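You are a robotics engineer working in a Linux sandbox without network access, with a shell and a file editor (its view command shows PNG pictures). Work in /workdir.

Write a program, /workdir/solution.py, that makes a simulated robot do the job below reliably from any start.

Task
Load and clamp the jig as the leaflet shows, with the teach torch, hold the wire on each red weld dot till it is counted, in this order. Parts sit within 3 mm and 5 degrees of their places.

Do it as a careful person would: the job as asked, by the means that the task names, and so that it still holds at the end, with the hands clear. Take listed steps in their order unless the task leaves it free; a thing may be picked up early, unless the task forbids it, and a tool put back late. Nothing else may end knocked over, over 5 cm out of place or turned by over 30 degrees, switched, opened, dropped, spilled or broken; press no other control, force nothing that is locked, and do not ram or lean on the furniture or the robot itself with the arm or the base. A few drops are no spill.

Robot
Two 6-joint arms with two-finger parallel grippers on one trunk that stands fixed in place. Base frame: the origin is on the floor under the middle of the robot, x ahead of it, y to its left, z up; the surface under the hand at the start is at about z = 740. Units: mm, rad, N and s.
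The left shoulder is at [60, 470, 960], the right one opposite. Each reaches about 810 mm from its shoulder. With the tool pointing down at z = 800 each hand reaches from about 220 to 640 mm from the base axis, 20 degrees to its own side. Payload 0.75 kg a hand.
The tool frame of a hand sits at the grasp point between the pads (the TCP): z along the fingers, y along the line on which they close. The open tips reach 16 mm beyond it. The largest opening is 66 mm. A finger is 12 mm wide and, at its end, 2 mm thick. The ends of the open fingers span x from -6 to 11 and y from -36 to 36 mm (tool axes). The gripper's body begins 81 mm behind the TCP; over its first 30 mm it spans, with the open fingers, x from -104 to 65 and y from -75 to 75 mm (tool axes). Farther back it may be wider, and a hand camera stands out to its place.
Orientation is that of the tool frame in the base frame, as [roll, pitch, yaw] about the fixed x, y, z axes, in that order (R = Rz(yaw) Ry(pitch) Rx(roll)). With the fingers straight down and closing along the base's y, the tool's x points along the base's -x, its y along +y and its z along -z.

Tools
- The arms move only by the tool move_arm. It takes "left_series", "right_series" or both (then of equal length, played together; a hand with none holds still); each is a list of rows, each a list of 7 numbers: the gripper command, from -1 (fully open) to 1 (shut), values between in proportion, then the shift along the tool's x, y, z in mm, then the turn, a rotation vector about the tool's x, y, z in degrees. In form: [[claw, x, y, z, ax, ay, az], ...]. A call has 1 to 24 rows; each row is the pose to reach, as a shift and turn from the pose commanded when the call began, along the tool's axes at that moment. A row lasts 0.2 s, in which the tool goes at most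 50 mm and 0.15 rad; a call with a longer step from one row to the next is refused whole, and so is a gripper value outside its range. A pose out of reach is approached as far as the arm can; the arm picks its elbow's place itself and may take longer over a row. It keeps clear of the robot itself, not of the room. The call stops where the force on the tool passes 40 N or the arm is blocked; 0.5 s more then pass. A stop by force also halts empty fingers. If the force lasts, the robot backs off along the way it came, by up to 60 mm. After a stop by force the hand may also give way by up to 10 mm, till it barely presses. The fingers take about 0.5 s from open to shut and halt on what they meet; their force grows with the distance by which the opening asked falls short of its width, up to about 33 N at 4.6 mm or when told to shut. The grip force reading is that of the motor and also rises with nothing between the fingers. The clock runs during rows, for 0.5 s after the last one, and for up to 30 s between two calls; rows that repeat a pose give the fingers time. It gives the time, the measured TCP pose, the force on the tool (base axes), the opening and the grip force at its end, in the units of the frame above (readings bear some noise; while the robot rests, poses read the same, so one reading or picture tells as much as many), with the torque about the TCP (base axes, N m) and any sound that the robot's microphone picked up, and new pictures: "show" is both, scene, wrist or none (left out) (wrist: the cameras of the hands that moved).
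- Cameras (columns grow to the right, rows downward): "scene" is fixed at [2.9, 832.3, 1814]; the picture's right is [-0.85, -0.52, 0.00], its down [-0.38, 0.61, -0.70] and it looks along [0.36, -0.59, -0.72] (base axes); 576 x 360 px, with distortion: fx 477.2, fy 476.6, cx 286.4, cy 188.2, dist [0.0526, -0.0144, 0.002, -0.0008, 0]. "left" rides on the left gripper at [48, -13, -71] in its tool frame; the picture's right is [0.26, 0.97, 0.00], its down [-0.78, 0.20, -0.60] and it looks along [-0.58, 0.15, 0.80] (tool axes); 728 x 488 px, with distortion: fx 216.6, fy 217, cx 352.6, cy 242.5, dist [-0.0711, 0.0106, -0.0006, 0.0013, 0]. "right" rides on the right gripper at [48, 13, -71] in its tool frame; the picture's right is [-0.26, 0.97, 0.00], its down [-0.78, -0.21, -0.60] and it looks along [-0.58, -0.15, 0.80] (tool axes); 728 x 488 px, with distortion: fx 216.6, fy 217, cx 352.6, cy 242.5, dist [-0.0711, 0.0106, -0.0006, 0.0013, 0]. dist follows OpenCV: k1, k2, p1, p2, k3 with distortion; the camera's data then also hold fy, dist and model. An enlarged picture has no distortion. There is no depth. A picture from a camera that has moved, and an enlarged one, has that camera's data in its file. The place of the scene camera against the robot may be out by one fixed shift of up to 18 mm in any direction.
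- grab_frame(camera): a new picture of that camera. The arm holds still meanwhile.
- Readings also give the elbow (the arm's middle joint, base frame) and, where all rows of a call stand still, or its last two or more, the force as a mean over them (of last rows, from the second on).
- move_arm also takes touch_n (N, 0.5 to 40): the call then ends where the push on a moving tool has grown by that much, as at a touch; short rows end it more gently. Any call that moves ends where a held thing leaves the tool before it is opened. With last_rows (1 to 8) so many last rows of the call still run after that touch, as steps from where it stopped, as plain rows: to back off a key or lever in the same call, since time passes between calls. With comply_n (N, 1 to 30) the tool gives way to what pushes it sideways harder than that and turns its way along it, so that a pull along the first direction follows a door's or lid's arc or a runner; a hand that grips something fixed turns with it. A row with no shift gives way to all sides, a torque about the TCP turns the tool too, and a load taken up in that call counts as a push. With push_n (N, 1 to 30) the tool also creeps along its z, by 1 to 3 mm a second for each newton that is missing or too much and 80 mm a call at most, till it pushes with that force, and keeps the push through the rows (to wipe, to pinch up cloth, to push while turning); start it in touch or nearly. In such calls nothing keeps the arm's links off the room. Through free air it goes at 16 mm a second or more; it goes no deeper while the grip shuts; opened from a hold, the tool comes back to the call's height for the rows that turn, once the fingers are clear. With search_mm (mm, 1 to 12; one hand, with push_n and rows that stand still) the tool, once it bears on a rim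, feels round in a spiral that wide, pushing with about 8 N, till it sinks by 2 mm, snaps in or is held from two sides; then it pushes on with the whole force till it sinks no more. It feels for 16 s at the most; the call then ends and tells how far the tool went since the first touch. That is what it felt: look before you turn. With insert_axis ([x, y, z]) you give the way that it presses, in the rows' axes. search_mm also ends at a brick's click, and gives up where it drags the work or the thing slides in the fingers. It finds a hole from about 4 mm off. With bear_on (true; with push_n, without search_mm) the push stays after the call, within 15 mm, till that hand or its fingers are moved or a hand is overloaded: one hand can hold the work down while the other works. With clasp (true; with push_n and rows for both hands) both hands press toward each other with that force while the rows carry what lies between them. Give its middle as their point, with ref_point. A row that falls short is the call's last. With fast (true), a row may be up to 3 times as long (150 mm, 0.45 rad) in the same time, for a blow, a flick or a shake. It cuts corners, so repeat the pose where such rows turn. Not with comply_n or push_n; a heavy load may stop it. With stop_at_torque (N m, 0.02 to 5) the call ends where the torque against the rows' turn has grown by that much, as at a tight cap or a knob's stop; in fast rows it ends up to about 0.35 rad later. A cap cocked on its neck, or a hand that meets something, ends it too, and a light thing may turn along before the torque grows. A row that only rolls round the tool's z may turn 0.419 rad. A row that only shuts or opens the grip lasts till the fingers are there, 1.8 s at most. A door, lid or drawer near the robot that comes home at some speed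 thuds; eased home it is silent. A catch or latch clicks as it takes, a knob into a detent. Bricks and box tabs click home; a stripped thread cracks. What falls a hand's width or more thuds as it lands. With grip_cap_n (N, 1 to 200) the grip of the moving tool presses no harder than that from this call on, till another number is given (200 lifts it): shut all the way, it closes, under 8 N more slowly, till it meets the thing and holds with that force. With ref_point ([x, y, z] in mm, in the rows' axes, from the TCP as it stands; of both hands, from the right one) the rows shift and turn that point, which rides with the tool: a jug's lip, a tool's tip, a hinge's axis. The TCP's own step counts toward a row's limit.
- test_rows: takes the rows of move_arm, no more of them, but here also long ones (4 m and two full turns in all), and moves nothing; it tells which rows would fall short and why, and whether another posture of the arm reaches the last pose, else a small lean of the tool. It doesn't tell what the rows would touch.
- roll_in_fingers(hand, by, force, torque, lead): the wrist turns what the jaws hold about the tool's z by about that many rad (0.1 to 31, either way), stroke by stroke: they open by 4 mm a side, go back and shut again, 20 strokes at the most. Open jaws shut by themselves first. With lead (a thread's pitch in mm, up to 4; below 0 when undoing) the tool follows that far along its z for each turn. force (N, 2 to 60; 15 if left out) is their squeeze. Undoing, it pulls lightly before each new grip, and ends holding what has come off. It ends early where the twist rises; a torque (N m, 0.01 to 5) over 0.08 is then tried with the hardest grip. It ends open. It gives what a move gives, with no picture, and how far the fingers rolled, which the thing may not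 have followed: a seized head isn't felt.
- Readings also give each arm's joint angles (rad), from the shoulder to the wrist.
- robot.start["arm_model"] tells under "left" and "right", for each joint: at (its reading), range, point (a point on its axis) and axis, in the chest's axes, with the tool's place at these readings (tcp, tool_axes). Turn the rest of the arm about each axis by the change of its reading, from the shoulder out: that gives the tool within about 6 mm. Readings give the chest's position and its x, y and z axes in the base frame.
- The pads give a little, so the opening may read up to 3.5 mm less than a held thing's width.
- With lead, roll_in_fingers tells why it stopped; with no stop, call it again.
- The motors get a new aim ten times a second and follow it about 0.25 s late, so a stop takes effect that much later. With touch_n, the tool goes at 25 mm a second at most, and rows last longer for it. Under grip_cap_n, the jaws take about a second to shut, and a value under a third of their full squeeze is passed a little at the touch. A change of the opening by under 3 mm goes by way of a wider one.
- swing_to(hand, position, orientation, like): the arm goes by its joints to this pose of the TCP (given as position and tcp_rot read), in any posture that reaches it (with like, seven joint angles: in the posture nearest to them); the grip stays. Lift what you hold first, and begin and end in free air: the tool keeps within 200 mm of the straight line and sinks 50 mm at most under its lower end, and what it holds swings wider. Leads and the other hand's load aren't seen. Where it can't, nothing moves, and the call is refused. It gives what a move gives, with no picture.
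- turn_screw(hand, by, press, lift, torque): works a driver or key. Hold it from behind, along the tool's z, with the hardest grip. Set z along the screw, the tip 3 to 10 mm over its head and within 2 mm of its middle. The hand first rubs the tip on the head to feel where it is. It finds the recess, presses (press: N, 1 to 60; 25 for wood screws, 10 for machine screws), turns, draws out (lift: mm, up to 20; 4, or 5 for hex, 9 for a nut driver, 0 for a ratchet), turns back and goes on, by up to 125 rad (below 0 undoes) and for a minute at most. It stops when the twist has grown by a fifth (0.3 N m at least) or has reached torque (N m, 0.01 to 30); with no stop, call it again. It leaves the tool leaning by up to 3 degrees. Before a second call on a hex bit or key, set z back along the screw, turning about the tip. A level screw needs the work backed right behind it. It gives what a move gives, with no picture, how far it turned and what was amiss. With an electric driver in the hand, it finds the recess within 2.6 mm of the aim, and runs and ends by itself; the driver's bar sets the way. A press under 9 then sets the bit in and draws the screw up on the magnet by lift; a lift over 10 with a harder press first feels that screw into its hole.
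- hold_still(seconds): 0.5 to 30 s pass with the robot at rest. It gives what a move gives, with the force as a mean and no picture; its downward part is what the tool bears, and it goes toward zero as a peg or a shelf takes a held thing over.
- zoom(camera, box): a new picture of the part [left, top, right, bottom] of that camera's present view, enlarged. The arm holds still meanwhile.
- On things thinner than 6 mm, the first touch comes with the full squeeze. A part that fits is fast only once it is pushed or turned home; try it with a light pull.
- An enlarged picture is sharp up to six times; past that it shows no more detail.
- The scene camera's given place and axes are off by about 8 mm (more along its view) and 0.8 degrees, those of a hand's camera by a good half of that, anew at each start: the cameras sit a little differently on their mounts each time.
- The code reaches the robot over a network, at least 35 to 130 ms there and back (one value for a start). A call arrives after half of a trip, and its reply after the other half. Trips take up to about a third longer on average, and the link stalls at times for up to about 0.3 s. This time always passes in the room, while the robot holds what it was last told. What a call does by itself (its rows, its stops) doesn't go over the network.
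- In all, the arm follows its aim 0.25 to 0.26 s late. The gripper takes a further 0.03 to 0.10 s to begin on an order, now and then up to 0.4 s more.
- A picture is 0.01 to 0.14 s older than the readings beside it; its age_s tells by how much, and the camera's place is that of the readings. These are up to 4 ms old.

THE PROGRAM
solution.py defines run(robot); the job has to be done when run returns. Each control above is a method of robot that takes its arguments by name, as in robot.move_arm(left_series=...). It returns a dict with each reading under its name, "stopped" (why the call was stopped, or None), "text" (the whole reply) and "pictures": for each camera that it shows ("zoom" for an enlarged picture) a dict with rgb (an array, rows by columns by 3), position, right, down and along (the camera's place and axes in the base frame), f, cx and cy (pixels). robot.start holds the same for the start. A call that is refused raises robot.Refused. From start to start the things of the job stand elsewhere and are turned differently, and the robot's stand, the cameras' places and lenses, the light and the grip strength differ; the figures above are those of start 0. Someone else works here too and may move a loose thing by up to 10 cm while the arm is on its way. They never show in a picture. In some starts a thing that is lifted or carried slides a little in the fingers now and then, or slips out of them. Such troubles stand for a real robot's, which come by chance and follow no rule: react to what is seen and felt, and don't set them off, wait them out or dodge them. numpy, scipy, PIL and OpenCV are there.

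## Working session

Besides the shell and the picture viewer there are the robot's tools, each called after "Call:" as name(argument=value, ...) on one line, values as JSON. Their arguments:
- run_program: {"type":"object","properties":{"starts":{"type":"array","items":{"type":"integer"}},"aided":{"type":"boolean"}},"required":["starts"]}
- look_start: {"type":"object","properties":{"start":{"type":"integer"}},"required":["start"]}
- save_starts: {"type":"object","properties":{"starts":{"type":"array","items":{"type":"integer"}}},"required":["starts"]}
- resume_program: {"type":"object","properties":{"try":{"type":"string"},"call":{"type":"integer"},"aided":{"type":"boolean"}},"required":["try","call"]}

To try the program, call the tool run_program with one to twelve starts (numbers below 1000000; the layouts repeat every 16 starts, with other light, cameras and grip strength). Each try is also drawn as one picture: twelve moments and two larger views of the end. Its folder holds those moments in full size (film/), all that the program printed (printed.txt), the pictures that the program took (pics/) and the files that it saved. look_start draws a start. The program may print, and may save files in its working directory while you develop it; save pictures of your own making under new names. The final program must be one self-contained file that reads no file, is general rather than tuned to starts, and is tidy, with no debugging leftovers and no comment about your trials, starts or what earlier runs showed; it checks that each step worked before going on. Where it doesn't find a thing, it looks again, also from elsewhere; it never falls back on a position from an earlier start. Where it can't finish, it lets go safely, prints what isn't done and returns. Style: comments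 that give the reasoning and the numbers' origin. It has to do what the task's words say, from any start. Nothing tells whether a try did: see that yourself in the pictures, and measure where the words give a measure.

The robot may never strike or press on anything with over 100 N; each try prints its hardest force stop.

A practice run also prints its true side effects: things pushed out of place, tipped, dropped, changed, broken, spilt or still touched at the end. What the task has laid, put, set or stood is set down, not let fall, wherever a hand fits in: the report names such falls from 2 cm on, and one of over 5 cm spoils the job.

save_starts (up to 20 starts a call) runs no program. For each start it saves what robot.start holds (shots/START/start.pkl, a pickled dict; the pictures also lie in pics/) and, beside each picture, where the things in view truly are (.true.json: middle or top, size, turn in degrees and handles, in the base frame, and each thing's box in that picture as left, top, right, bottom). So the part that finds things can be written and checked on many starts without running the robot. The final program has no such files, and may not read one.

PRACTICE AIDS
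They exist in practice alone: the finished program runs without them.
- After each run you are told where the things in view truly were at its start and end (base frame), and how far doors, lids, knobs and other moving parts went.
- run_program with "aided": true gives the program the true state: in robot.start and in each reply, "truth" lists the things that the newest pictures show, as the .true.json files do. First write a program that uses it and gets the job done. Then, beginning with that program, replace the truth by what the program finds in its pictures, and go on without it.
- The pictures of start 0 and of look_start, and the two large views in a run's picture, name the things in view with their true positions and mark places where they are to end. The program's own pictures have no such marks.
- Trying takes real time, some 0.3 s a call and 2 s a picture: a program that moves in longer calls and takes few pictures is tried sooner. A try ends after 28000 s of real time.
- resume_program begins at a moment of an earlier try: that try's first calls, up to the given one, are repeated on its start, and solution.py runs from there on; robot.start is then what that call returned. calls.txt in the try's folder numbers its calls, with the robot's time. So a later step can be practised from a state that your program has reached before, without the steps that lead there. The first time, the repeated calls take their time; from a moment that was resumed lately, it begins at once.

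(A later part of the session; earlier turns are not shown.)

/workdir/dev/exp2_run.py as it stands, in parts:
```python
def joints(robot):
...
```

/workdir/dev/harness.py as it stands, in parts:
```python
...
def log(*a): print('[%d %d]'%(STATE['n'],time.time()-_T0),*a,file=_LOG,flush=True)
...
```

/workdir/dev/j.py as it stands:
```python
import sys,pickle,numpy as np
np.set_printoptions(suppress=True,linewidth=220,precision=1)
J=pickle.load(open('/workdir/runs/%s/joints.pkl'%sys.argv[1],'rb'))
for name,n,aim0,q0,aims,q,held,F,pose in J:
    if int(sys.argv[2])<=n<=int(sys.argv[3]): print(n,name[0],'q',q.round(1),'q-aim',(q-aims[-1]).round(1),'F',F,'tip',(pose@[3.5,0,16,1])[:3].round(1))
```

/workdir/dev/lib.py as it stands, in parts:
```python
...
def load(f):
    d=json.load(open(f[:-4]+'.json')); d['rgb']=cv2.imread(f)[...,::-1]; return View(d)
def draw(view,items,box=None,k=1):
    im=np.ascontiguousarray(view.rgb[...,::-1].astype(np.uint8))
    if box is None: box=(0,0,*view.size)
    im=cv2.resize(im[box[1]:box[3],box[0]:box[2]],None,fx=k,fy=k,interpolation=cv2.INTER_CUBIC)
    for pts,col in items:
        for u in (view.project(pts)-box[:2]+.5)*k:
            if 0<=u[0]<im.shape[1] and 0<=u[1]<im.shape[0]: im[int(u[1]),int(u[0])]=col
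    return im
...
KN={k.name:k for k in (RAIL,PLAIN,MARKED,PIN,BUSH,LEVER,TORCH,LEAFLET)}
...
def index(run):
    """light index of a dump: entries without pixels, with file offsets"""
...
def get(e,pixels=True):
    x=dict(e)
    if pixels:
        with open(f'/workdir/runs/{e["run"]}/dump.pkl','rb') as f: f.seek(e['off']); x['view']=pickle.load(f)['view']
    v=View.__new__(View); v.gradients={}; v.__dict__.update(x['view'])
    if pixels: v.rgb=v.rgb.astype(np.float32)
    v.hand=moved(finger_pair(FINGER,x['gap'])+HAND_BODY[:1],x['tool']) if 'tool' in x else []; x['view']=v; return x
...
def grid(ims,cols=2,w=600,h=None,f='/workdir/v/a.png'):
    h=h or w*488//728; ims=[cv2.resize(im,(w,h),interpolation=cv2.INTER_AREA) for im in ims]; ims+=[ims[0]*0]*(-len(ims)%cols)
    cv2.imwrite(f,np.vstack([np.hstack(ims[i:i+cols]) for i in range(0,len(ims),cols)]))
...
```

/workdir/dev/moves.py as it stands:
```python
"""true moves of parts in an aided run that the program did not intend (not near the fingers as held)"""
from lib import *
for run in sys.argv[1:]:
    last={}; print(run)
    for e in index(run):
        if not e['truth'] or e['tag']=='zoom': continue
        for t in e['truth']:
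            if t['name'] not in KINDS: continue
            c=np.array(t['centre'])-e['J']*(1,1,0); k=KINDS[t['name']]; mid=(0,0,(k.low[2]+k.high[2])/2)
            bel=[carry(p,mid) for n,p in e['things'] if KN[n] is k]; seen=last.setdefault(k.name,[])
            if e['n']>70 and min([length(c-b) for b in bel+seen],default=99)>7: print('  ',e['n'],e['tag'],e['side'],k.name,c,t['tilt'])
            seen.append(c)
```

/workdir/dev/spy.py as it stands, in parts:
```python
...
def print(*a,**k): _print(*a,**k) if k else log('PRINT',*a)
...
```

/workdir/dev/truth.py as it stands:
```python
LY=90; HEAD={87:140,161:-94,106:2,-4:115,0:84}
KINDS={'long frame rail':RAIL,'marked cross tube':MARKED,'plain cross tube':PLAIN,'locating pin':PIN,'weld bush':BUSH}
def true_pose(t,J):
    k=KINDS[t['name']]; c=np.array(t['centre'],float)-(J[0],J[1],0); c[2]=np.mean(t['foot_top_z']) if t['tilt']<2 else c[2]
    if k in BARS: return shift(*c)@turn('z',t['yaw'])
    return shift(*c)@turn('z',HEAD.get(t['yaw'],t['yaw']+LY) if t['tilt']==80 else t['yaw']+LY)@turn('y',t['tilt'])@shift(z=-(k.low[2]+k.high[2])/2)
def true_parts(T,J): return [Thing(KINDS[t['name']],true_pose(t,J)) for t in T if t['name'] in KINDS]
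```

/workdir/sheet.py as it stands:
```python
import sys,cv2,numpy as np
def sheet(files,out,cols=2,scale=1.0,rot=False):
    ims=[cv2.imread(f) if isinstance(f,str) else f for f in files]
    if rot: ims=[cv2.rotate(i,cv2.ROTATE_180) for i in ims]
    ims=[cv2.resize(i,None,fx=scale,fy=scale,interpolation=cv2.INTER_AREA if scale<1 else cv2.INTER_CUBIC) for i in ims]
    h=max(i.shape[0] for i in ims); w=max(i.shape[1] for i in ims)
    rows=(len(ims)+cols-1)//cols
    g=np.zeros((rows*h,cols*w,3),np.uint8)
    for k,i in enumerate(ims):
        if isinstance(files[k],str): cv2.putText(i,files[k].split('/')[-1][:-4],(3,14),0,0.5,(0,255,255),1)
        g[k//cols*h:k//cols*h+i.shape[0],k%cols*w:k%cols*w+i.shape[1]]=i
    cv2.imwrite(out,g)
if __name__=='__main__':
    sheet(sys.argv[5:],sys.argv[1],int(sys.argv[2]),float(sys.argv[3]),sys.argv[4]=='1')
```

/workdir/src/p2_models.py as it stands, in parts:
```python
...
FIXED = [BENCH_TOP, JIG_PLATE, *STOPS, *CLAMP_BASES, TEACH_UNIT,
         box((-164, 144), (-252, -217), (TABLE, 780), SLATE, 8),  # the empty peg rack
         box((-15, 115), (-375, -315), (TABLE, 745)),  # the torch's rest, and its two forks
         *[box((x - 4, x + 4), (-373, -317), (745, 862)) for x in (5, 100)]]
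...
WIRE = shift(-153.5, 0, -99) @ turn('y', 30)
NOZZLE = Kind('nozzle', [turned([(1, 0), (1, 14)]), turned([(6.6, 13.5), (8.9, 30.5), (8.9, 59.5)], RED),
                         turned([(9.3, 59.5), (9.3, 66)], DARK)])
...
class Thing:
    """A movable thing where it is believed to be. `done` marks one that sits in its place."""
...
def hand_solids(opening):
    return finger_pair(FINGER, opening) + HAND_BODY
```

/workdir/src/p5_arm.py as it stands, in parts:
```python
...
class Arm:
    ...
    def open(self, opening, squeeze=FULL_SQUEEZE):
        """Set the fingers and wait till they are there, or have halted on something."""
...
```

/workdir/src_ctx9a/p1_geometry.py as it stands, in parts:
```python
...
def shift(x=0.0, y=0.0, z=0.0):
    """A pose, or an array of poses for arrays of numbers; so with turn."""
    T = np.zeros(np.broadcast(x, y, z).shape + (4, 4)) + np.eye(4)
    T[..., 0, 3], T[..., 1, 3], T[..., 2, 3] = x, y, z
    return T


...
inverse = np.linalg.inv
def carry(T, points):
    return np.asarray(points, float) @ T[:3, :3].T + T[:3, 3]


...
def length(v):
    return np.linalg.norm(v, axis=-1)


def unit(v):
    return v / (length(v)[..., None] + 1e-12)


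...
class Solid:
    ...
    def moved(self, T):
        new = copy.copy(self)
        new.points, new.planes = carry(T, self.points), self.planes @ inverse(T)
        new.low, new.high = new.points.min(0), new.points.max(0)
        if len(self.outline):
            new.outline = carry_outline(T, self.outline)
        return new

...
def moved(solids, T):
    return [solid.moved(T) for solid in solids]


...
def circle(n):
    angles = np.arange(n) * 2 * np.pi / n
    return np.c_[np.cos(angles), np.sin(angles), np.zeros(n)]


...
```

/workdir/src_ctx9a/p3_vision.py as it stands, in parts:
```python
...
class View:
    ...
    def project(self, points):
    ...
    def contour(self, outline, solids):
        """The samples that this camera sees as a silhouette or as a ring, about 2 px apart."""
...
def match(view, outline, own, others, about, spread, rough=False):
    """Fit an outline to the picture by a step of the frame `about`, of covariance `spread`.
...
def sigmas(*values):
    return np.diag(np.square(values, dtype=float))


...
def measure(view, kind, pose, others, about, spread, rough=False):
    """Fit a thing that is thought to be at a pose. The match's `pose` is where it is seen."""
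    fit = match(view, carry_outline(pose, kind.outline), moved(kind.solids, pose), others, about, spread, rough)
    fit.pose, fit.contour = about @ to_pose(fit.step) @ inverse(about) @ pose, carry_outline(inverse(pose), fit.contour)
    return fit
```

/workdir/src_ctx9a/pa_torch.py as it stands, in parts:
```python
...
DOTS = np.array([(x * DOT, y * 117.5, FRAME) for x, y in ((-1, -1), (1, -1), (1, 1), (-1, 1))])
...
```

```bash
cd /workdir/dev; export OMP_NUM_THREADS=1 OPENBLAS_NUM_THREADS=1; python moves.py 018_start{116,117,121,122,126,128,129}; for x in 117:120 121:171 122:218 126:199 128:432 129:230; do ../dev/lg 018_start${x%:*} | grep -E "^${x#*:} (exam|seat|spot)" | cut -c1-150; done; ../dev/lg 018_start129 | cut -c1-110 | grep -A32 'TORCH \['
```

```text
018_start116
018_start117
   119 examine left rail [-69. 232. 752.] 0
018_start121
   169 examine left plain tube [137. 487. 752.] 0
   210 check_grip right plain tube [ -1.  -1. 799.] 1
018_start122
   217 examine left marked tube [171. 356. 752.] 0
   474 look_at left bush [ 141. -128.  749.] 80
018_start126
   198 examine left marked tube [-23. 450. 752.] 0
018_start128
   81 look_at right bush [-60. -47. 765.] 80
018_start129
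   228 examine right marked tube [-175.  168.  752.] 0
120 exam c(0.92 0.6) 0.15 mv 0.0 T[28.6 44 0] 0/0
171 spot left c(- 0.0) zooms 1 pl[137 483]T[.3 -4.5 0] 0/0
171 exam c(- 0.0) 0.03 mv 0.0 T[-9.3 -95.7 0] 0/0
218 exam c(- 0.0) 0.01 mv 0.0 T[-19.6 81.4 0] 0/0
199 exam c(0.68 0.2) -0.00 mv 0.0 T[-71.4 -40.9 0] 0/0
432 spot right c(0.81 0.6) zooms 1 bu[-166 -150]T[.1 .2 -.3] 80/80
432 exam c(0.81 0.6) 0.35 mv 0.0 T[1.1 -.1 -.3] 80/80
230 spot right c(- 0.0) zooms 1 ma[-175 168]T[.1 -.1 0] 0/0
230 exam c(- 0.0) 0.25 mv 0.0 T[10 57 0] 0/0
712 TORCH [3.5 0 12 0 180 0] [(-74.0, 24.0), (-86.0, 24.0), (-116.0, 27.0), (-80.0, 24.0)]
713 count s 0
716 TORCH seen c(0.85 0.4) 0.73 [-.4 1.1 -.3 .9 -.5 0] [(array([ 15., -345., 816.]), -180.0, 0)]
727 grip c(0.86 0.3) 0.76/2 mv 1.3 [38.5 -344.3 890.1] 
730 grip c(0.87 0.3) 0.75/2 mv 0.5 [-3.6 -253.2 914.2] 
731 wire [158.1 -.3 111.3] [157.5 -1.5 109.3] 0.76/70
737 count s 1 [.9 .3 -3.8]
741 grip c(0.90 0.2) 0.72/2 mv 1.3 [51.2 -258.4 913.2] 
742 wire [158.8 -.9 110.7] [157.6 -.8 107.4] 0.77/71
745 count s 2 [-1.2 -.4 -4.3]
749 grip c(0.81 0.4) 0.69/2 mv 0.8 [-23.6 -15 907.9] 
750 wire [159.5 -1.2 109.8] [159.1 -.1 107.1] 0.71/73
754 count s 2 [-2.4 1.5 -4.7]
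756 count s 2 [-3 1.2 -7.8]
758 count s 2 [-4.5 1 11.3]
761 grip c(0.80 0.1) 0.71/2 mv 3.5 [-24.1 -17.4 905.3] 
762 wire [161.8 -1.5 106.4] [160.9 .7 103.5] 0.72/74
771 count s 2 [-.7 3.6 -3.2]
773 count s 2 [-.4 3.9 -3.5]
775 count s 2 [0 3.2 -4.3]
777 count s 2 [.2 3.2 -5.1]
779 count s 2 [-1.1 2.6 -7.6]
781 count s 2 [-1 2.6 11.4]
784 grip c(0.77 0.1) 0.70/2 mv 2.3 [-22.6 -15.6 908.7] 
785 wire [163.5 -1.4 103.4] [162.6 1.1 100.5] 0.71/74
789 count s 2 [1.1 2.2 -3.7]
791 count s 2 [1.7 1.8 -5.4]
793 count s 2 [1.7 1.9 -5.5]
795 count s 2 [1.4 1.7 -5.9]
797 count s 2 [1 1.6 -6.7]
799 count s 2 [.7 1.3 -9.2]
801 count s 2 [.8 1.6 8.9]
804 grip c(0.77 0.2) 0.69/2 mv 3.2 [-23.9 -14.3 904.5] 
```

```bash
cd /workdir/dev; for s in 117 121 122 126 128 129; do echo -n "$s: "; ../dev/lg 018_start$s | grep -E ' wire| count' | awk '/wire/{printf "w"} /count/{printf "%s%s", ($3=="s"?"":"h"), $4}'; echo; done; python j.py 018_start129 869 881 | cut -c1-170; python j.py 018_start128 715 729 | cut -c1-170; ls ../runs/018_start129/film
```

```text
117: 0w1w2w2222w2222w222w222222w22222222w222w3w4hjig
121: 0w1w-1-1-1-1-1-1-1-12h2w3w4hjig
122: 0w1w2w3w4hjig
126: 0w1w2w3w4hjig
128: 0w1w2w3w4hjig
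129: 0w1w2w222w222222w2222222w22222w2222w222222w3w4
870 r q [ 35.3  42.7  51.3 -16.2  93.3 111.5] q-aim [ 0.   3.1  1.8  0.2 -0.8  0.2] F [2.4, 1.4, -11.8] tip [-14.1 -24.3 909.9]
871 r q [-19.1  40.   34.2  -1.2 106.6 -23.3] q-aim [ 0.1  2.1  3.  -0.  -1.3 -0.2] F [-6.6, 3.3, -14.5] tip [  21.3 -457.3 1016.9]
872 r q [-11.1  49.3  32.2  -2.   98.7 -15.6] q-aim [-0.3  0.1  1.6  0.5 -0.6 -0.4] F [-2.6, 0.2, -0.1] tip [  77.9 -395.6  939.3]
873 r q [-10.5  47.5  36.7  -2.3  96.3 -15.1] q-aim [ -4.7  16.7 -36.7   1.   28.1  -4.3] F [-35.8, 7.5, -11.3] tip [  74.6 -390.6  933.1]
874 r q [ -9.9  46.2  37.6  -2.5  95.8 -14.9] q-aim [ -4.1  15.4 -35.8   0.8  27.6  -4. ] F [-35.4, 6.7, -13.0] tip [  75.2 -385.7  941.5]
875 r q [ -9.6  44.7  39.2  -2.3  94.  -14.4] q-aim [ -3.8  13.9 -34.2   0.9  25.8  -3.6] F [-8.5, 2.1, -4.0] tip [  77.8 -382.3  947.6]
876 r q [ -8.9  42.9  40.9  -2.5  93.  -14.2] q-aim [ -3.1  12.1 -32.5   0.7  24.9  -3.4] F [-33.9, 6.2, -12.2] tip [  77.1 -375.9  955.8]
877 r q [ -8.9  43.5  52.3  -2.7  79.8 -14.2] q-aim [ 0.1  0.1 -1.  -0.2  0.6  0.1] F [-2.4, 0.8, 1.6] tip [  83.2 -377.9  890.8]
878 r q [ -9.   43.5  52.4  -2.7  79.8 -14.4] q-aim [-0.   0.1 -1.  -0.2  0.5 -0. ] F [-6.1, 1.5, 1.2] tip [  83.  -379.   890.6]
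879 r q [ -9.1  42.7  42.5  -2.7  89.4 -14.3] q-aim [-0.1 -0.3  0.8 -0.2 -0.7 -0.3] F [-14.5, 2.8, -3.6] tip [  85.  -379.8  950.5]
881 r q [ 80.7 -15.6 114.1  -1.5  80.    1. ] q-aim [ 0.4  1.8  0.6 -1.4 -0.7  0.7] F [3.1, 14.8, 5.2] tip [-430.1   -6.  1002.9]
715 r q [ 45.9  37.3  64.5   3.5  70.5 139.6] q-aim [ 0.2  0.3  0.9 -0.4 -0.4  0.1] F [2.8, 2.2, 3.3] tip [-45.1 -25.5 888.2]
717 r q [ 45.8  36.6  61.8   3.6  74.1 140.1] q-aim [ 0.   3.3  1.1  0.   0.  -0.5] F [-2.2, -1.7, -13.0] tip [-44.7 -26.  908.8]
718 r q [ -2.7  36.7  34.7  -3.7 120.9  -0.3] q-aim [ 0.3 -0.4  2.9  0.2 -1.1  0.6] F [-23.6, 1.2, -13.7] tip [  41.4 -464.1 1049.7]
719 r q [  3.3  49.7  33.6  -1.5 116.    6.5] q-aim [-0.2 -0.5  3.  -0.  -1.3 -0.2] F [-27.0, -1.9, -7.2] tip [  70.2 -405.9  941.7]
720 r q [  3.8  47.5  37.6  -1.2 114.    7. ] q-aim [ -6.8  10.4 -28.1  -1.2  23.2  -5.5] F [-34.4, -2.1, -9.9] tip [  65.5 -401.1  942.6]
721 r q [10.3 36.7 65.2 -0.3 91.1 12.6] q-aim [-0.3 -0.3 -0.5 -0.3  0.3  0. ] F [5.0, 0.1, 2.9] tip [  41.1 -346.2  894.1]
722 r q [10.3 36.8 65.1 -0.3 91.2 12.5] q-aim [-0.3 -0.3 -0.5 -0.3  0.4  0. ] F [4.5, -0.2, 2.9] tip [  41.  -346.2  893.8]
724 r q [10.3 37.6 67.2 -0.2 88.1 12.8] q-aim [-0.3  0.  -0.9 -0.2  0.6 -0.3] F [4.8, 0.3, 2.7] tip [  40.9 -345.1  876.1]
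725 r q [10.5 38.7 69.7 -0.5 84.2 12.6] q-aim [-0.2 -0.2 -1.  -0.1  0.9 -0. ] F [2.6, 0.9, 6.5] tip [  40.3 -344.9  852.6]
726 r q [10.5 38.7 70.1 -0.5 83.8 12.6] q-aim [-0.2 -0.2 -0.6 -0.1  0.5 -0. ] F [-1.4, 0.3, 3.2] tip [  39.6 -345.2  851. ]
727 r q [10.4 34.5 64.2 -0.5 91.3 12.6] q-aim [-0.2  1.7  0.6 -0.2 -0.2 -0.5] F [-3.0, -0.2, -8.2] tip [  47.1 -344.6  916.6]
728 r q [10.4 34.5 64.1 -0.6 91.3 12.6] q-aim [-0.2  1.7  0.5 -0.2 -0.1 -0.5] F [-1.2, 0.2, -8.1] tip [  47.3 -344.6  917.1]
729 r q [ 80.3 -16.3 115.6  -0.6  80.    0.5] q-aim [ 0.   0.9 -0.1 -0.9  0.4  0.7] F [3.8, 14.2, 4.9] tip [-374.3 -170.1  999.5]
00_0s.png
01_42s.png
02_81s.png
03_133s.png
04_208s.png
05_341s.png
06_478s.png
07_697s.png
08_833s.png
09_1025s.png
10_1203s.png
11_1474s.png
```

View /workdir/runs/018_start129/film.png

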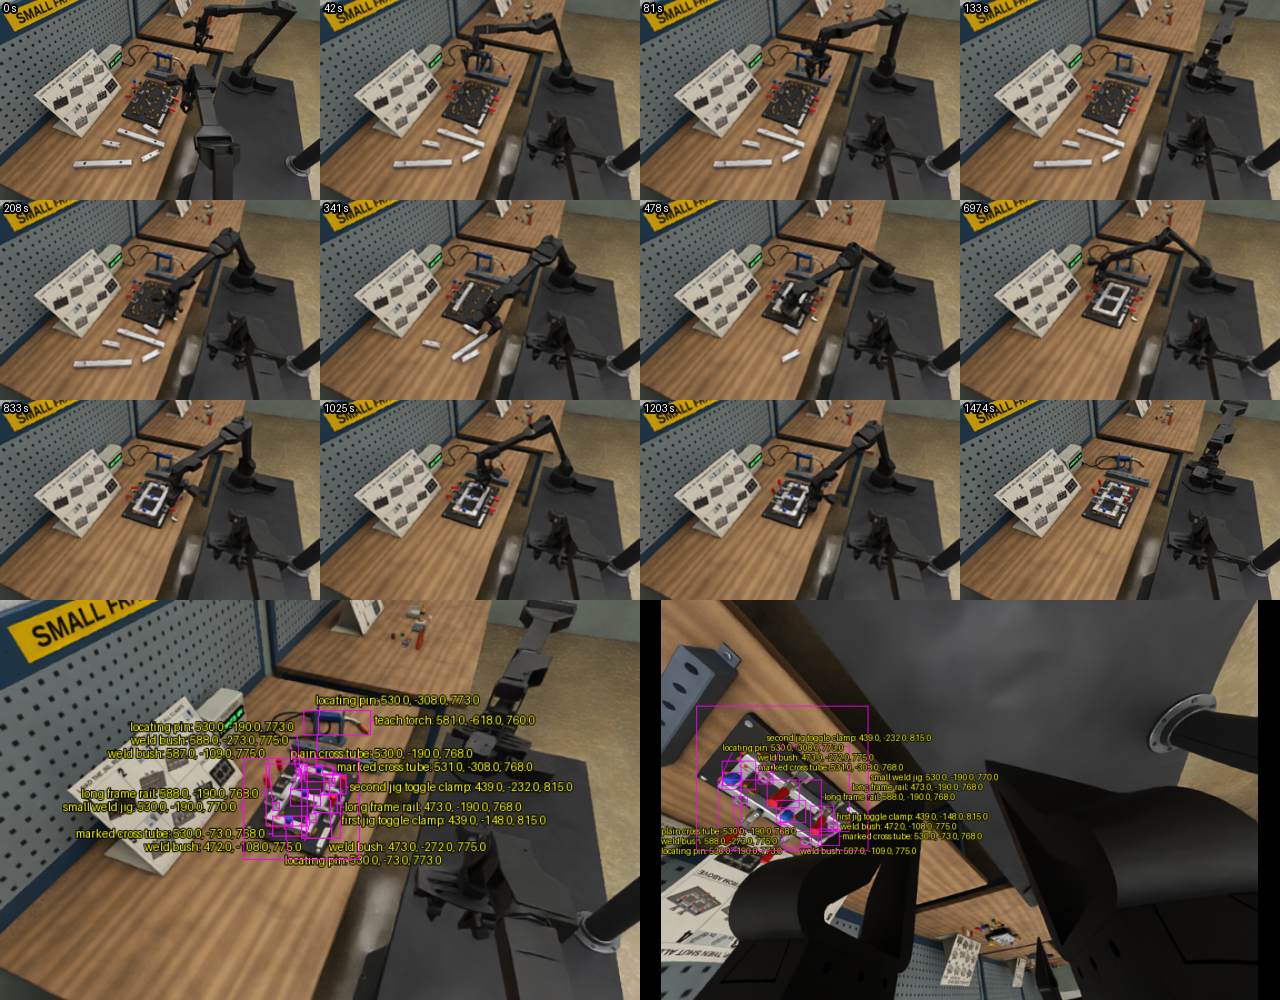

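```bash
cd /workdir/dev; cat > b_wire.py <<'EOF'
from lib import *
def attempts(run):
    """nozzle zooms of a run with the believed (hand camera) torch pose and the arm's poses that followed"""
    I=index(run); Jn=pickle.load(open(f'/workdir/runs/{run}/joints.pkl','rb')); import re
    L=[l for l in open(f'/workdir/runs/{run}/log.txt') if re.match(r'\[\d+ \d+\]  (wire|count)',l)]; out=[]
    for l in L:
        n=int(l[1:].split()[0])
        if 'wire' in l:
            e=[e for e in I if e['n']==n][0]; T=[p for k,p in e['things'] if k=='torch'][0]; tool=[j for j in Jn if j[1]<=n][-1][8]
            out.append(dict(e=e,n=n,torch=T,tool=tool,counts=[],k=int(length(DOTS-(T@WIRE)[:3,3]).argmin())))
        elif out: out[-1]['counts'].append((int(l.split()[4]),[j for j in Jn if j[1]<=n][-1][8]))
    return out
def nozzle(a,spread=sigmas(2.5,2.5,2.5,.5,.5,.1)):
    d=get(a['e']); oth=FIXED+[s for k,p in d['things'] if k!='torch' for s in Thing(KN[k],p).solids]+moved(hand_solids(27),a['tool'])
    w=inverse(a['tool'])@a['torch']@WIRE; w=a['tool']@shift(y=-w[1,3])@w
    return d['view'],measure(d['view'],NOZZLE,w,oth,w,spread)
if __name__=='__main__':
  with np.printoptions(precision=1):
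    for run in sys.argv[1:]:
        A=attempts(run); print(run,'sight',unit(get(A[0]['e'],False)['view'].eye-DOTS[2]))
        for a in A:
            v,f=nozzle(a); w=inverse(a['tool'])@f.pose; ok=a['counts'][-1][0]>a['k']; P=[p for c,p in a['counts'] if (p@w)[2,3]<783]
            print(' ',a['k'],'OK' if ok else '--','scene-hand',(f.pose-a['torch']@WIRE)[:3,3],*[(p@w)[:3,3]-DOTS[a['k']] for p in (P[-1:] if ok else [P[0],P[-1]])])
EOF
python b_wire.py 018_start117 018_start129 018_start121 018_start122 018_start126 018_start128 017_start114 017_start115 | sed 's/  */ /g'
```

```text
018_start117 sight [-0.5 0.5 0.7]
 0 OK scene-hand [-1.3 -2.2 1.7] [-0.1 0.6 -0.9]
 1 OK scene-hand [-0.1 -1.5 3.1] [-1.5 -0.6 -1.6]
 2 -- scene-hand [ 0.9 -1.5 1.3] [-0.5 0.4 -2.6] [-1.9 -0. -5.8]
 2 -- scene-hand [ 2.4 -1.6 2.1] [-1.4 -0.2 -2.1] [-2.2 -0.8 -4.8]
 2 -- scene-hand [ 2.8 -1.4 2.2] [ 5.2 -0.2 -2.3] [ 5. -0.9 -4.4]
 2 -- scene-hand [ 3.1 -1.2 2.7] [ 1.2 2.7 -0.4] [ 1. 2.3 -4. ]
 2 -- scene-hand [ 2.8 -1. 3. ] [-3.6 1.4 -1.5] [-3.8 1.8 -5.7]
 2 -- scene-hand [ 2.9 -0.6 3. ] [-4.5 -0.3 -2.7] [-4.6 -1. -3.9]
 2 OK scene-hand [-0.9 0.1 1.8] [-0.4 -3. 0.5]
 3 OK scene-hand [ 1.1 -0.7 1.9] [ 1.3 -0.1 -0.2]
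018_start129 sight [-0.3 0.6 0.8]
 0 OK scene-hand [-1. -0.7 2. ] [-0.2 -0.2 -1.5]
 1 OK scene-hand [ 0.3 -0.8 3.4] [-1.1 -1.3 -1. ]
 2 -- scene-hand [ 0.9 -0.7 2.7] [-1.5 0.9 -1.8] [-2.1 0.6 -4.9]
 2 -- scene-hand [ 1.6 -1.6 3. ] [ 1. 2.2 -0.1] [ 0.7 1.2 -4.5]
 2 -- scene-hand [ 2. -1.7 3. ] [ 3.1 0.9 -0.5] [ 2.7 -0. -6. ]
 2 -- scene-hand [ 2.5 -1.4 3.6] [ 1.5 3.2 -1.8] [ 2. 2.5 -4. ]
 2 -- scene-hand [ 1.5 -1.2 2.8] [-0.8 3.8 -1.9] [-1.5 3. -5.3]
 2 -- scene-hand [ 2.3 -1.7 3.3] [-3.6 -0.4 -2.1] [-3.1 -1.8 -5.7]
 2 OK scene-hand [ 0.4 -0.4 3.5] [-0.9 -1. 0.1]
 3 OK scene-hand [-1.3 0.5 2.2] [ 0.8 0.1 -1.6]
018_start121 sight [-0.4 -0.4 0.8]
 0 OK scene-hand [ 0.3 -0.9 0.8] [ 0.5 0.2 -1. ]
 1 OK scene-hand [-1.3 -0.9 1.4] [-0.1 -1.2 -4.3]
 2 OK scene-hand [-0.2 0.1 0. ] [-0.7 -0. -3.5]
 3 OK scene-hand [0.8 0.2 1.3] [ 0. -0.7 -0.5]
018_start122 sight [-0.3 0.5 0.8]
 0 OK scene-hand [-0.7 -0.9 1.6] [ 1. 0.9 -0.1]
 1 OK scene-hand [ 0.2 -1. 2.9] [-2.1 -0.8 -1.7]
 2 OK scene-hand [-0.2 -0.2 3. ] [ 1.8 -0. 0.2]
 3 OK scene-hand [-2. 0.2 2.6] [ 0.6 1.6 -0.5]
018_start126 sight [-0.3 0.6 0.7]
 0 OK scene-hand [-2.5 -1.4 1.5] [ 0.5 0.3 -0.6]
 1 OK scene-hand [-0.8 -1.2 2.3] [ 1.6 1.5 -0.1]
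 2 OK scene-hand [-1.1 -0.4 2.3] [-0.6 1. -0.5]
 3 OK scene-hand [-0.7 -0.8 3. ] [-0.2 1.4 -0. ]
018_start128 sight [-0.2 0.6 0.8]
 0 OK scene-hand [-1.7 -0.5 1.7] [1.3 0.3 0.3]
 1 OK scene-hand [-1.2 -0.9 2.3] [ 2. 1.4 -0.1]
 2 OK scene-hand [-1.7 0.5 2. ] [-1.3 -0.9 0.2]
 3 OK scene-hand [-1.5 0.4 2.1] [ 1.6 0.3 -0.2]
017_start114 sight [-0.3 -0.8 0.6]
 0 OK scene-hand [-2.2 -1.4 0.6] [3.4 1.8 0. ]
 1 OK scene-hand [-0.7 -0.9 1.1] [ 3.1 -0.1 -0.7]
 2 OK scene-hand [-0.2 0.1 0. ] [ 0.2 0.8 -2.1]
 3 OK scene-hand [-1.5 0.8 1. ] [ 1.2 -1.2 -2.9]
017_start115 sight [-0.3 0.7 0.7]
 0 OK scene-hand [ 0.4 -0.4 2.8] [ 0.6 -1.1 0.1]
 1 OK scene-hand [0.6 0.1 3.6] [-1.2 -0.2 -1.5]
 2 OK scene-hand [-0. 0.1 4.2] [ 0.2 -0.5 0.1]
 3 OK scene-hand [0.1 0.4 4.2] [ 3.4 0.3 -0.3]
```

```bash
cd /workdir/dev; cat > tmp2.py <<'EOF'
from b_wire import *
ims=[]
for run,i in (('018_start117',0),('018_start117',2),('018_start117',3),('018_start129',2),('018_start129',4),('018_start126',2),('018_start121',0),('017_start114',1)):
    a=attempts(run)[i]; v,f=nozzle(a); u=v.project(carry(f.pose,(0,0,16))).astype(int)
    pts=np.r_[carry(f.pose,f.contour[:,0])[::2],carry(f.pose,[(0,0,0)])]; dot=circle(12)*3.5+DOTS[a['k']]
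    ims.append(draw(v,[(pts,(0,255,0)),(carry(f.pose,circle(12)*.3),(255,0,255)),(dot,(255,255,0))],(u[0]-50,u[1]-65,u[0]+50,u[1]+65),4))
grid(ims,4,400,520)
EOF
python tmp2.py
```

```text
(no output)
```

View /workdir/v/a.png

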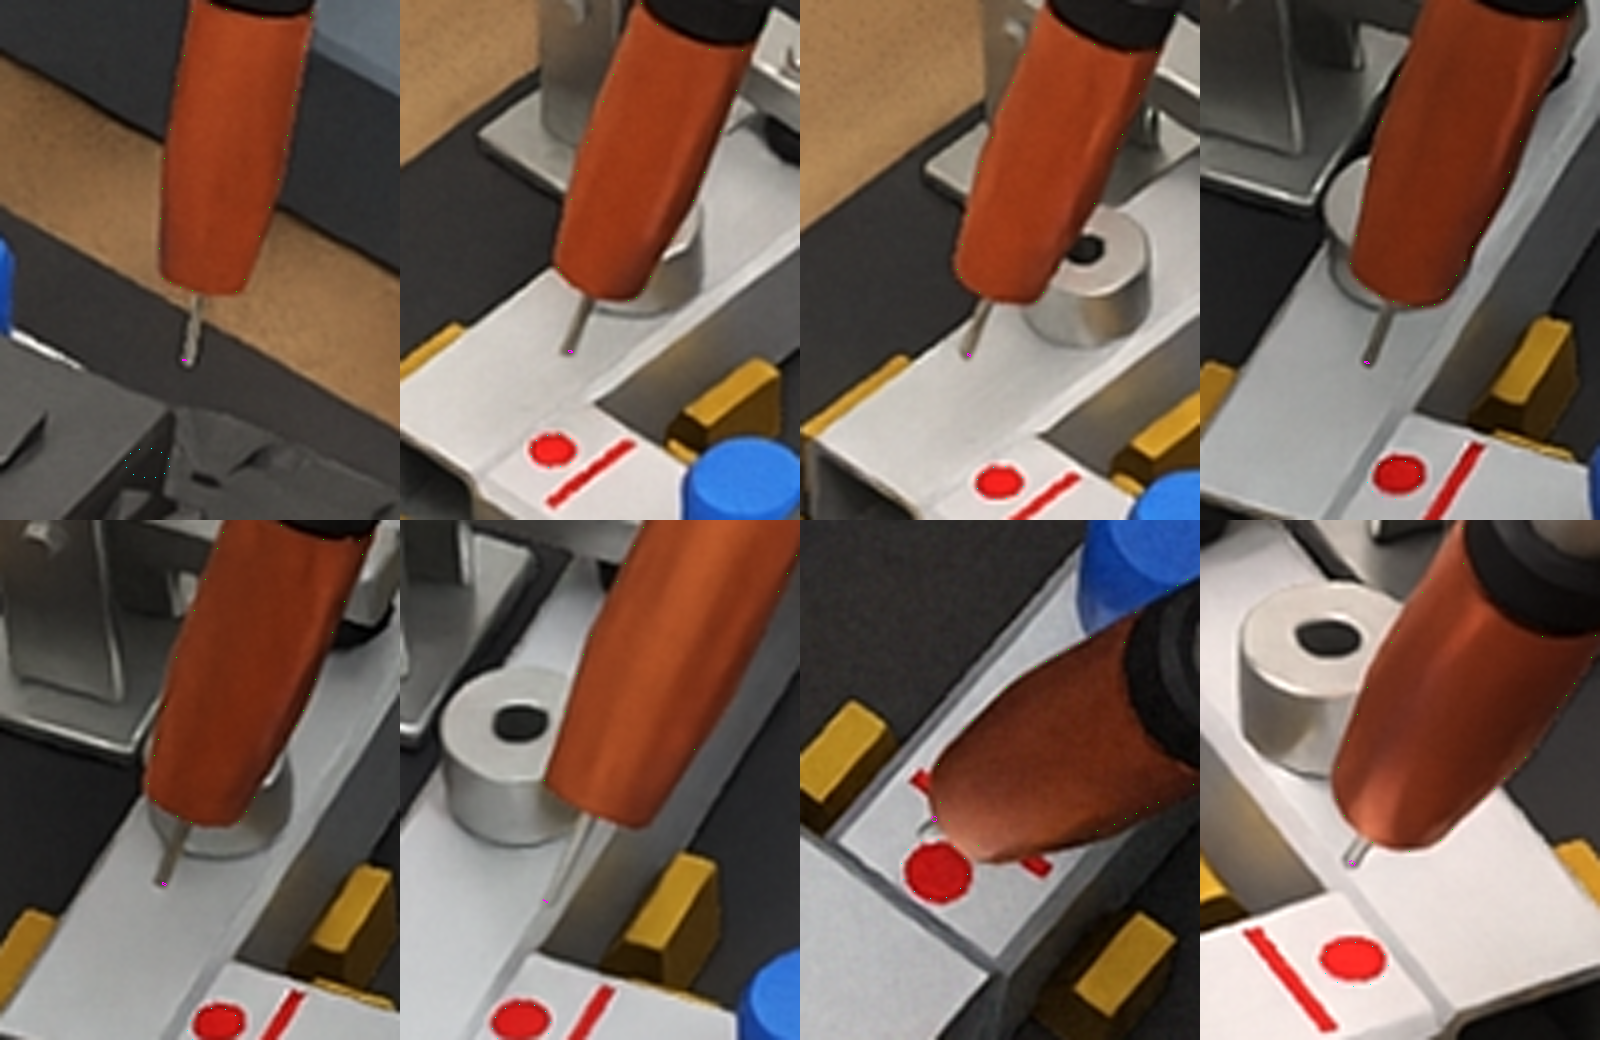

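```bash
cd /workdir; wc -l src/*; cat src/pa_torch.py
```

```text
   189 src/p1_geometry.py
   159 src/p2_models.py
   283 src/p3_vision.py
   223 src/p4_parts.py
   273 src/p5_arm.py
   231 src/p6_plan.py
   182 src/p7_cell.py
   278 src/p8_load.py
   111 src/p9_clamps.py
   183 src/pa_torch.py
  2112 total


# ------------------------------------------------------------------ teaching the dots

DOTS = np.array([(x * DOT, y * 117.5, FRAME) for x, y in ((-1, -1), (1, -1), (1, 1), (-1, 1))])
# Once the jig is shut, the teach unit shows 'POINTS n/4'. These are the points of its display about
# the 'n/4', 1 mm apart, and the strokes of its digits, in mm to the right and down.
DISPLAY = combinations([365], range(-220, -290, -1), range(855, 805, -1)).T
DIGITS = [[(6, 1), (3, 3), (2, 10), (3, 17), (6, 18), (10, 17), (11, 10), (10, 3), (6, 1)],
          [(2, 5), (7, 1), (7, 18), (2, 18), (12, 18)],
          [(2, 5), (4, 1), (9, 1), (11, 6), (2, 16), (2, 18), (12, 18)],
          [(2, 4), (4, 1), (9, 1), (11, 6), (6, 9), (11, 12), (10, 18), (4, 18), (1, 15)],
          [(10, 18), (10, 1), (8, 1), (1, 14), (13, 14)]]


def seen_count(cell, camera, view):
    """The count that a camera now sees on the teach unit, or -1 if it sees none."""
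    view = cell.enlarge(camera, view, DISPLAY)
    face, scores = sample(view.rgb, view.project(DISPLAY))[:, 1].reshape(70, 50).T, []
    for digit in DIGITS:
        strokes = [np.add(digit, 3), np.array([(19, 22), (23, 3)]), np.add(DIGITS[4], (25, 3))]
        text = cv2.GaussianBlur(cv2.polylines(np.zeros((26, 43), np.float32), strokes, False, 1, 2), (0, 0), 1)
        whole, first = (cv2.matchTemplate(face[:, :end], text[:, :end], cv2.TM_CCOEFF_NORMED) for end in (None, -25))
        scores.append(np.minimum(whole, first).max())
    return np.argmax(scores) if max(scores) > 0.8 else -1  # the right digit scores 0.9, others 0.75 at most


def read_count(cell, arm):
    """How many dots the teach unit has counted. The arm or the leaflet may hide it from the scene camera."""
    count = seen_count(cell, 'scene', cell.scene)
    for y, yaw in ((-200, -78), (-280, -68)):  # from here the hand's camera sees it beside the fingers
        if count < 0:
            cell.travel(arm, arm.joints_for(shift(-30, y, 1000) @ turn('z', yaw) @ hold(0, 0, 0)))
            count = max(seen_count(cell, 'scene', cell.scene), seen_count(cell, arm.name, cell.look(arm)))
    if count < 0:
        raise Trouble('the teach unit shows no count')
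    return count


def plan_torch(arm, obstacles):
    """The grip on the torch, and its pose at each dot.

    The nozzle points down but some 25 degrees off plumb, as it does from a level handle: the arm
    then reaches farther, and the wire slides less when the handle gives way between the pads.
    """
    along, lean = combinations((-10, 0, 10), range(-14, 29, 7))
    grips, body = hold(along, -4, lean), TORCH.solids + moved(finger_pair(FINGER, 28), hold(0, -4, 0))
    yaw, slant = combinations(range(-170, 11, 6), range(18, 43, 3))
    poses = shift(*DOTS.T)[:, None] @ turn('z', yaw) @ turn('y', slant) @ inverse(WIRE)
    tall = [solid for solid in obstacles if solid.high[2] > FRAME + 5]
    gaps = np.array([[clearance(moved(body, pose), tall) for pose in row] for row in poses])
    awkward = np.where(gaps > 6, 3 - gaps / 7, np.inf) + (yaw / 120) ** 2 + ((slant - 25) / 10) ** 2
    plans = []
    for grip, offset in zip(grips, along):
        tool = TORCH_AT_REST @ grip
        # The wrist must not take the long way round, which would wind the cable about the hand.
        rolls = (arm.joints_for(poses @ grip) - arm.joints_for(tool))[..., [3, 5]].sum(-1)
        costs = reach_cost(arm, poses @ grip, 25) + awkward + np.where(abs(rolls + yaw) < 120, 0, np.inf)
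        cost = reach_cost(arm, tool[None])[0] + crowding(tool, 38, obstacles) + (offset / 10) ** 2
        plans.append((cost + costs.min(1).sum() / 2, grip, poses[range(len(DOTS)), costs.argmin(1)]))
    cost, grip, poses = min(plans, key=lambda plan: plan[0])
    if np.isinf(cost):
        raise Trouble('the torch cannot be brought to all dots')
    return grip, poses


def see_torch_at_rest(cell, arm):
    fit = measure(cell.look(arm), TORCH, TORCH_AT_REST, cell.obstacles(cell.torch), TORCH_AT_REST,
                  sigmas(4, 3, 3, 3, 2, 1))
    if fit.share < SURE or length(fit.step[1:3]) > 8 or length(fit.step[3:]) > 15:
        raise Trouble('the torch is not seen in its rest')
    cell.torch.put(fit.pose)


def take_torch(cell, arm, grip):
    torch = cell.torch
    hover(cell, arm, TORCH_AT_REST @ grip)
    see_torch_at_rest(cell, arm)
    grasp(arm, torch.pose @ grip, 28, cell.obstacles(torch))
    arm.take(torch, torch.pose)
    rise(arm, 35)
    check_grip(cell, arm)


def grip_at_wire(cell, arm):
    """The grip, put right at the wire, which is out of the hand camera's view.

    The flat pads keep the wire about midway between them, and the scene camera mostly sees the nozzle.
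    """
    wire = inverse(arm.grip) @ WIRE
    wire = arm.pose @ shift(y=-wire[1, 3]) @ wire
    close = cell.enlarge('scene', cell.scene, carry(wire, NOZZLE.corners))
    fit = measure(close, NOZZLE, wire, cell.obstacles() + moved(hand_solids(arm.gap), arm.pose), wire,
                  sigmas(2.5, 2.5, 2.5, 0.5, 0.5, 0.1))
    return WIRE @ inverse(fit.pose if fit.share > 0.5 and len(fit.contour) > 35 else wire) @ arm.pose


def touch_dot(cell, arm, pose, count):
    """Hold the wire on a dot, pressing a little more each time, and tell whether the count has risen."""
    cell.travel(arm, arm.joints_for(shift(z=20) @ pose @ arm.grip))
    check_grip(cell, arm)
    grip = grip_at_wire(cell, arm)
    tool, wire = pose @ grip, [carry(inverse(grip), WIRE[:3, 3])]
    # The shoulder alone brings it down, 1 mm for this turn; friction keeps the other joints as aimed.
    down, counted = np.array([0, 0.1, 0, 0, 0, 0]), False
    arm.reach(arm.pose_at(arm.joints_for(tool) - 4 * down), (0.8, 1.8), wire)
    for _ in range(7):
        arm.goal = arm.q
        path = subdivide([arm.q, arm.q + (1.5 + max(arm.miss(tool, wire)[1], 0)) * down], 0.06)
        arm.follow(path + path[-1:] * 6)  # with the call's end, 1.5 s at rest; the unit asks for 1 s
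        depth = -arm.miss(tool, wire)[1]
        counted = depth > 0 and seen_count(cell, 'scene', cell.scene) > count
        if counted or depth > 4:
            break
    rise(arm, 20)
    return counted or read_count(cell, arm) > count


def return_torch(cell, arm):
    # The cable has been dragged across the rest. A high bow round its outer side lifts it out of the forks.
    for way in ((0, -120, 200), (80, -60, 130), (0, 0, 35)):
        cell.travel(arm, arm.joints_for(shift(*way) @ TORCH_AT_REST @ arm.grip))
    check_grip(cell, arm)
    arm.reach(shift(z=22) @ TORCH_AT_REST @ arm.grip, (1.5, 4))
    arm.slide(shift(z=-3) @ TORCH_AT_REST @ arm.grip, 4, free=False)
    arm.let_go()
    arm.open(46)
    rise(arm, 45)
    see_torch_at_rest(cell, arm)


def teach_dots(cell):
    arm = cell.nearest_arm(cell.torch.place)
    grip, poses = plan_torch(arm, cell.obstacles(cell.torch))
    for count in range(read_count(cell, arm), len(DOTS)):
        # Where aiming at its middle does not count, the aim goes round it.
        for aside in [(0, 0, 0)] * 2 + list(3 * circle(6)):
            try:
                if not arm.held:
                    take_torch(cell, arm, grip)
                if touch_dot(cell, arm, shift(*aside) @ poses[count], count):
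                    break
            except Trouble as error:
                print('Trying again: %s.' % error)
                if not arm.held:
                    recover(cell)
        else:
            raise Trouble('only %d dots are counted' % count)


# ------------------------------------------------------------------ the job

def tidy_up(cell):
    for arm in cell.arms:
        if arm.held is cell.torch:
            return_torch(cell, arm)


def clear_hands(cell):
    recover(cell)
    cell.park(*cell.arms)


def succeeds(step, cell):
    try:
        step(cell)
        return True
    except (Trouble, cell.robot.Refused) as error:
        print('Stopped: %s.' % error)
        return False


def run(robot):
    cell = Cell(robot)
    steps = [(Cell.find_jig, 'finding the jig'), (load_jig, 'loading the jig'),
             (shut_clamps, 'shutting the clamps'), (teach_dots, 'teaching the weld dots')]
    while steps and succeeds(steps[0][0], cell):
        steps.pop(0)
    # These are done however far the job has got.
    steps += [step for step in ((tidy_up, 'putting the torch back'), (clear_hands, 'taking the hands clear'))
              if not succeeds(step[0], cell)]
    print('Not done: %s.' % ', '.join(name for _, name in steps) if steps
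          else 'The jig is loaded and clamped, and all four dots are counted.')
```

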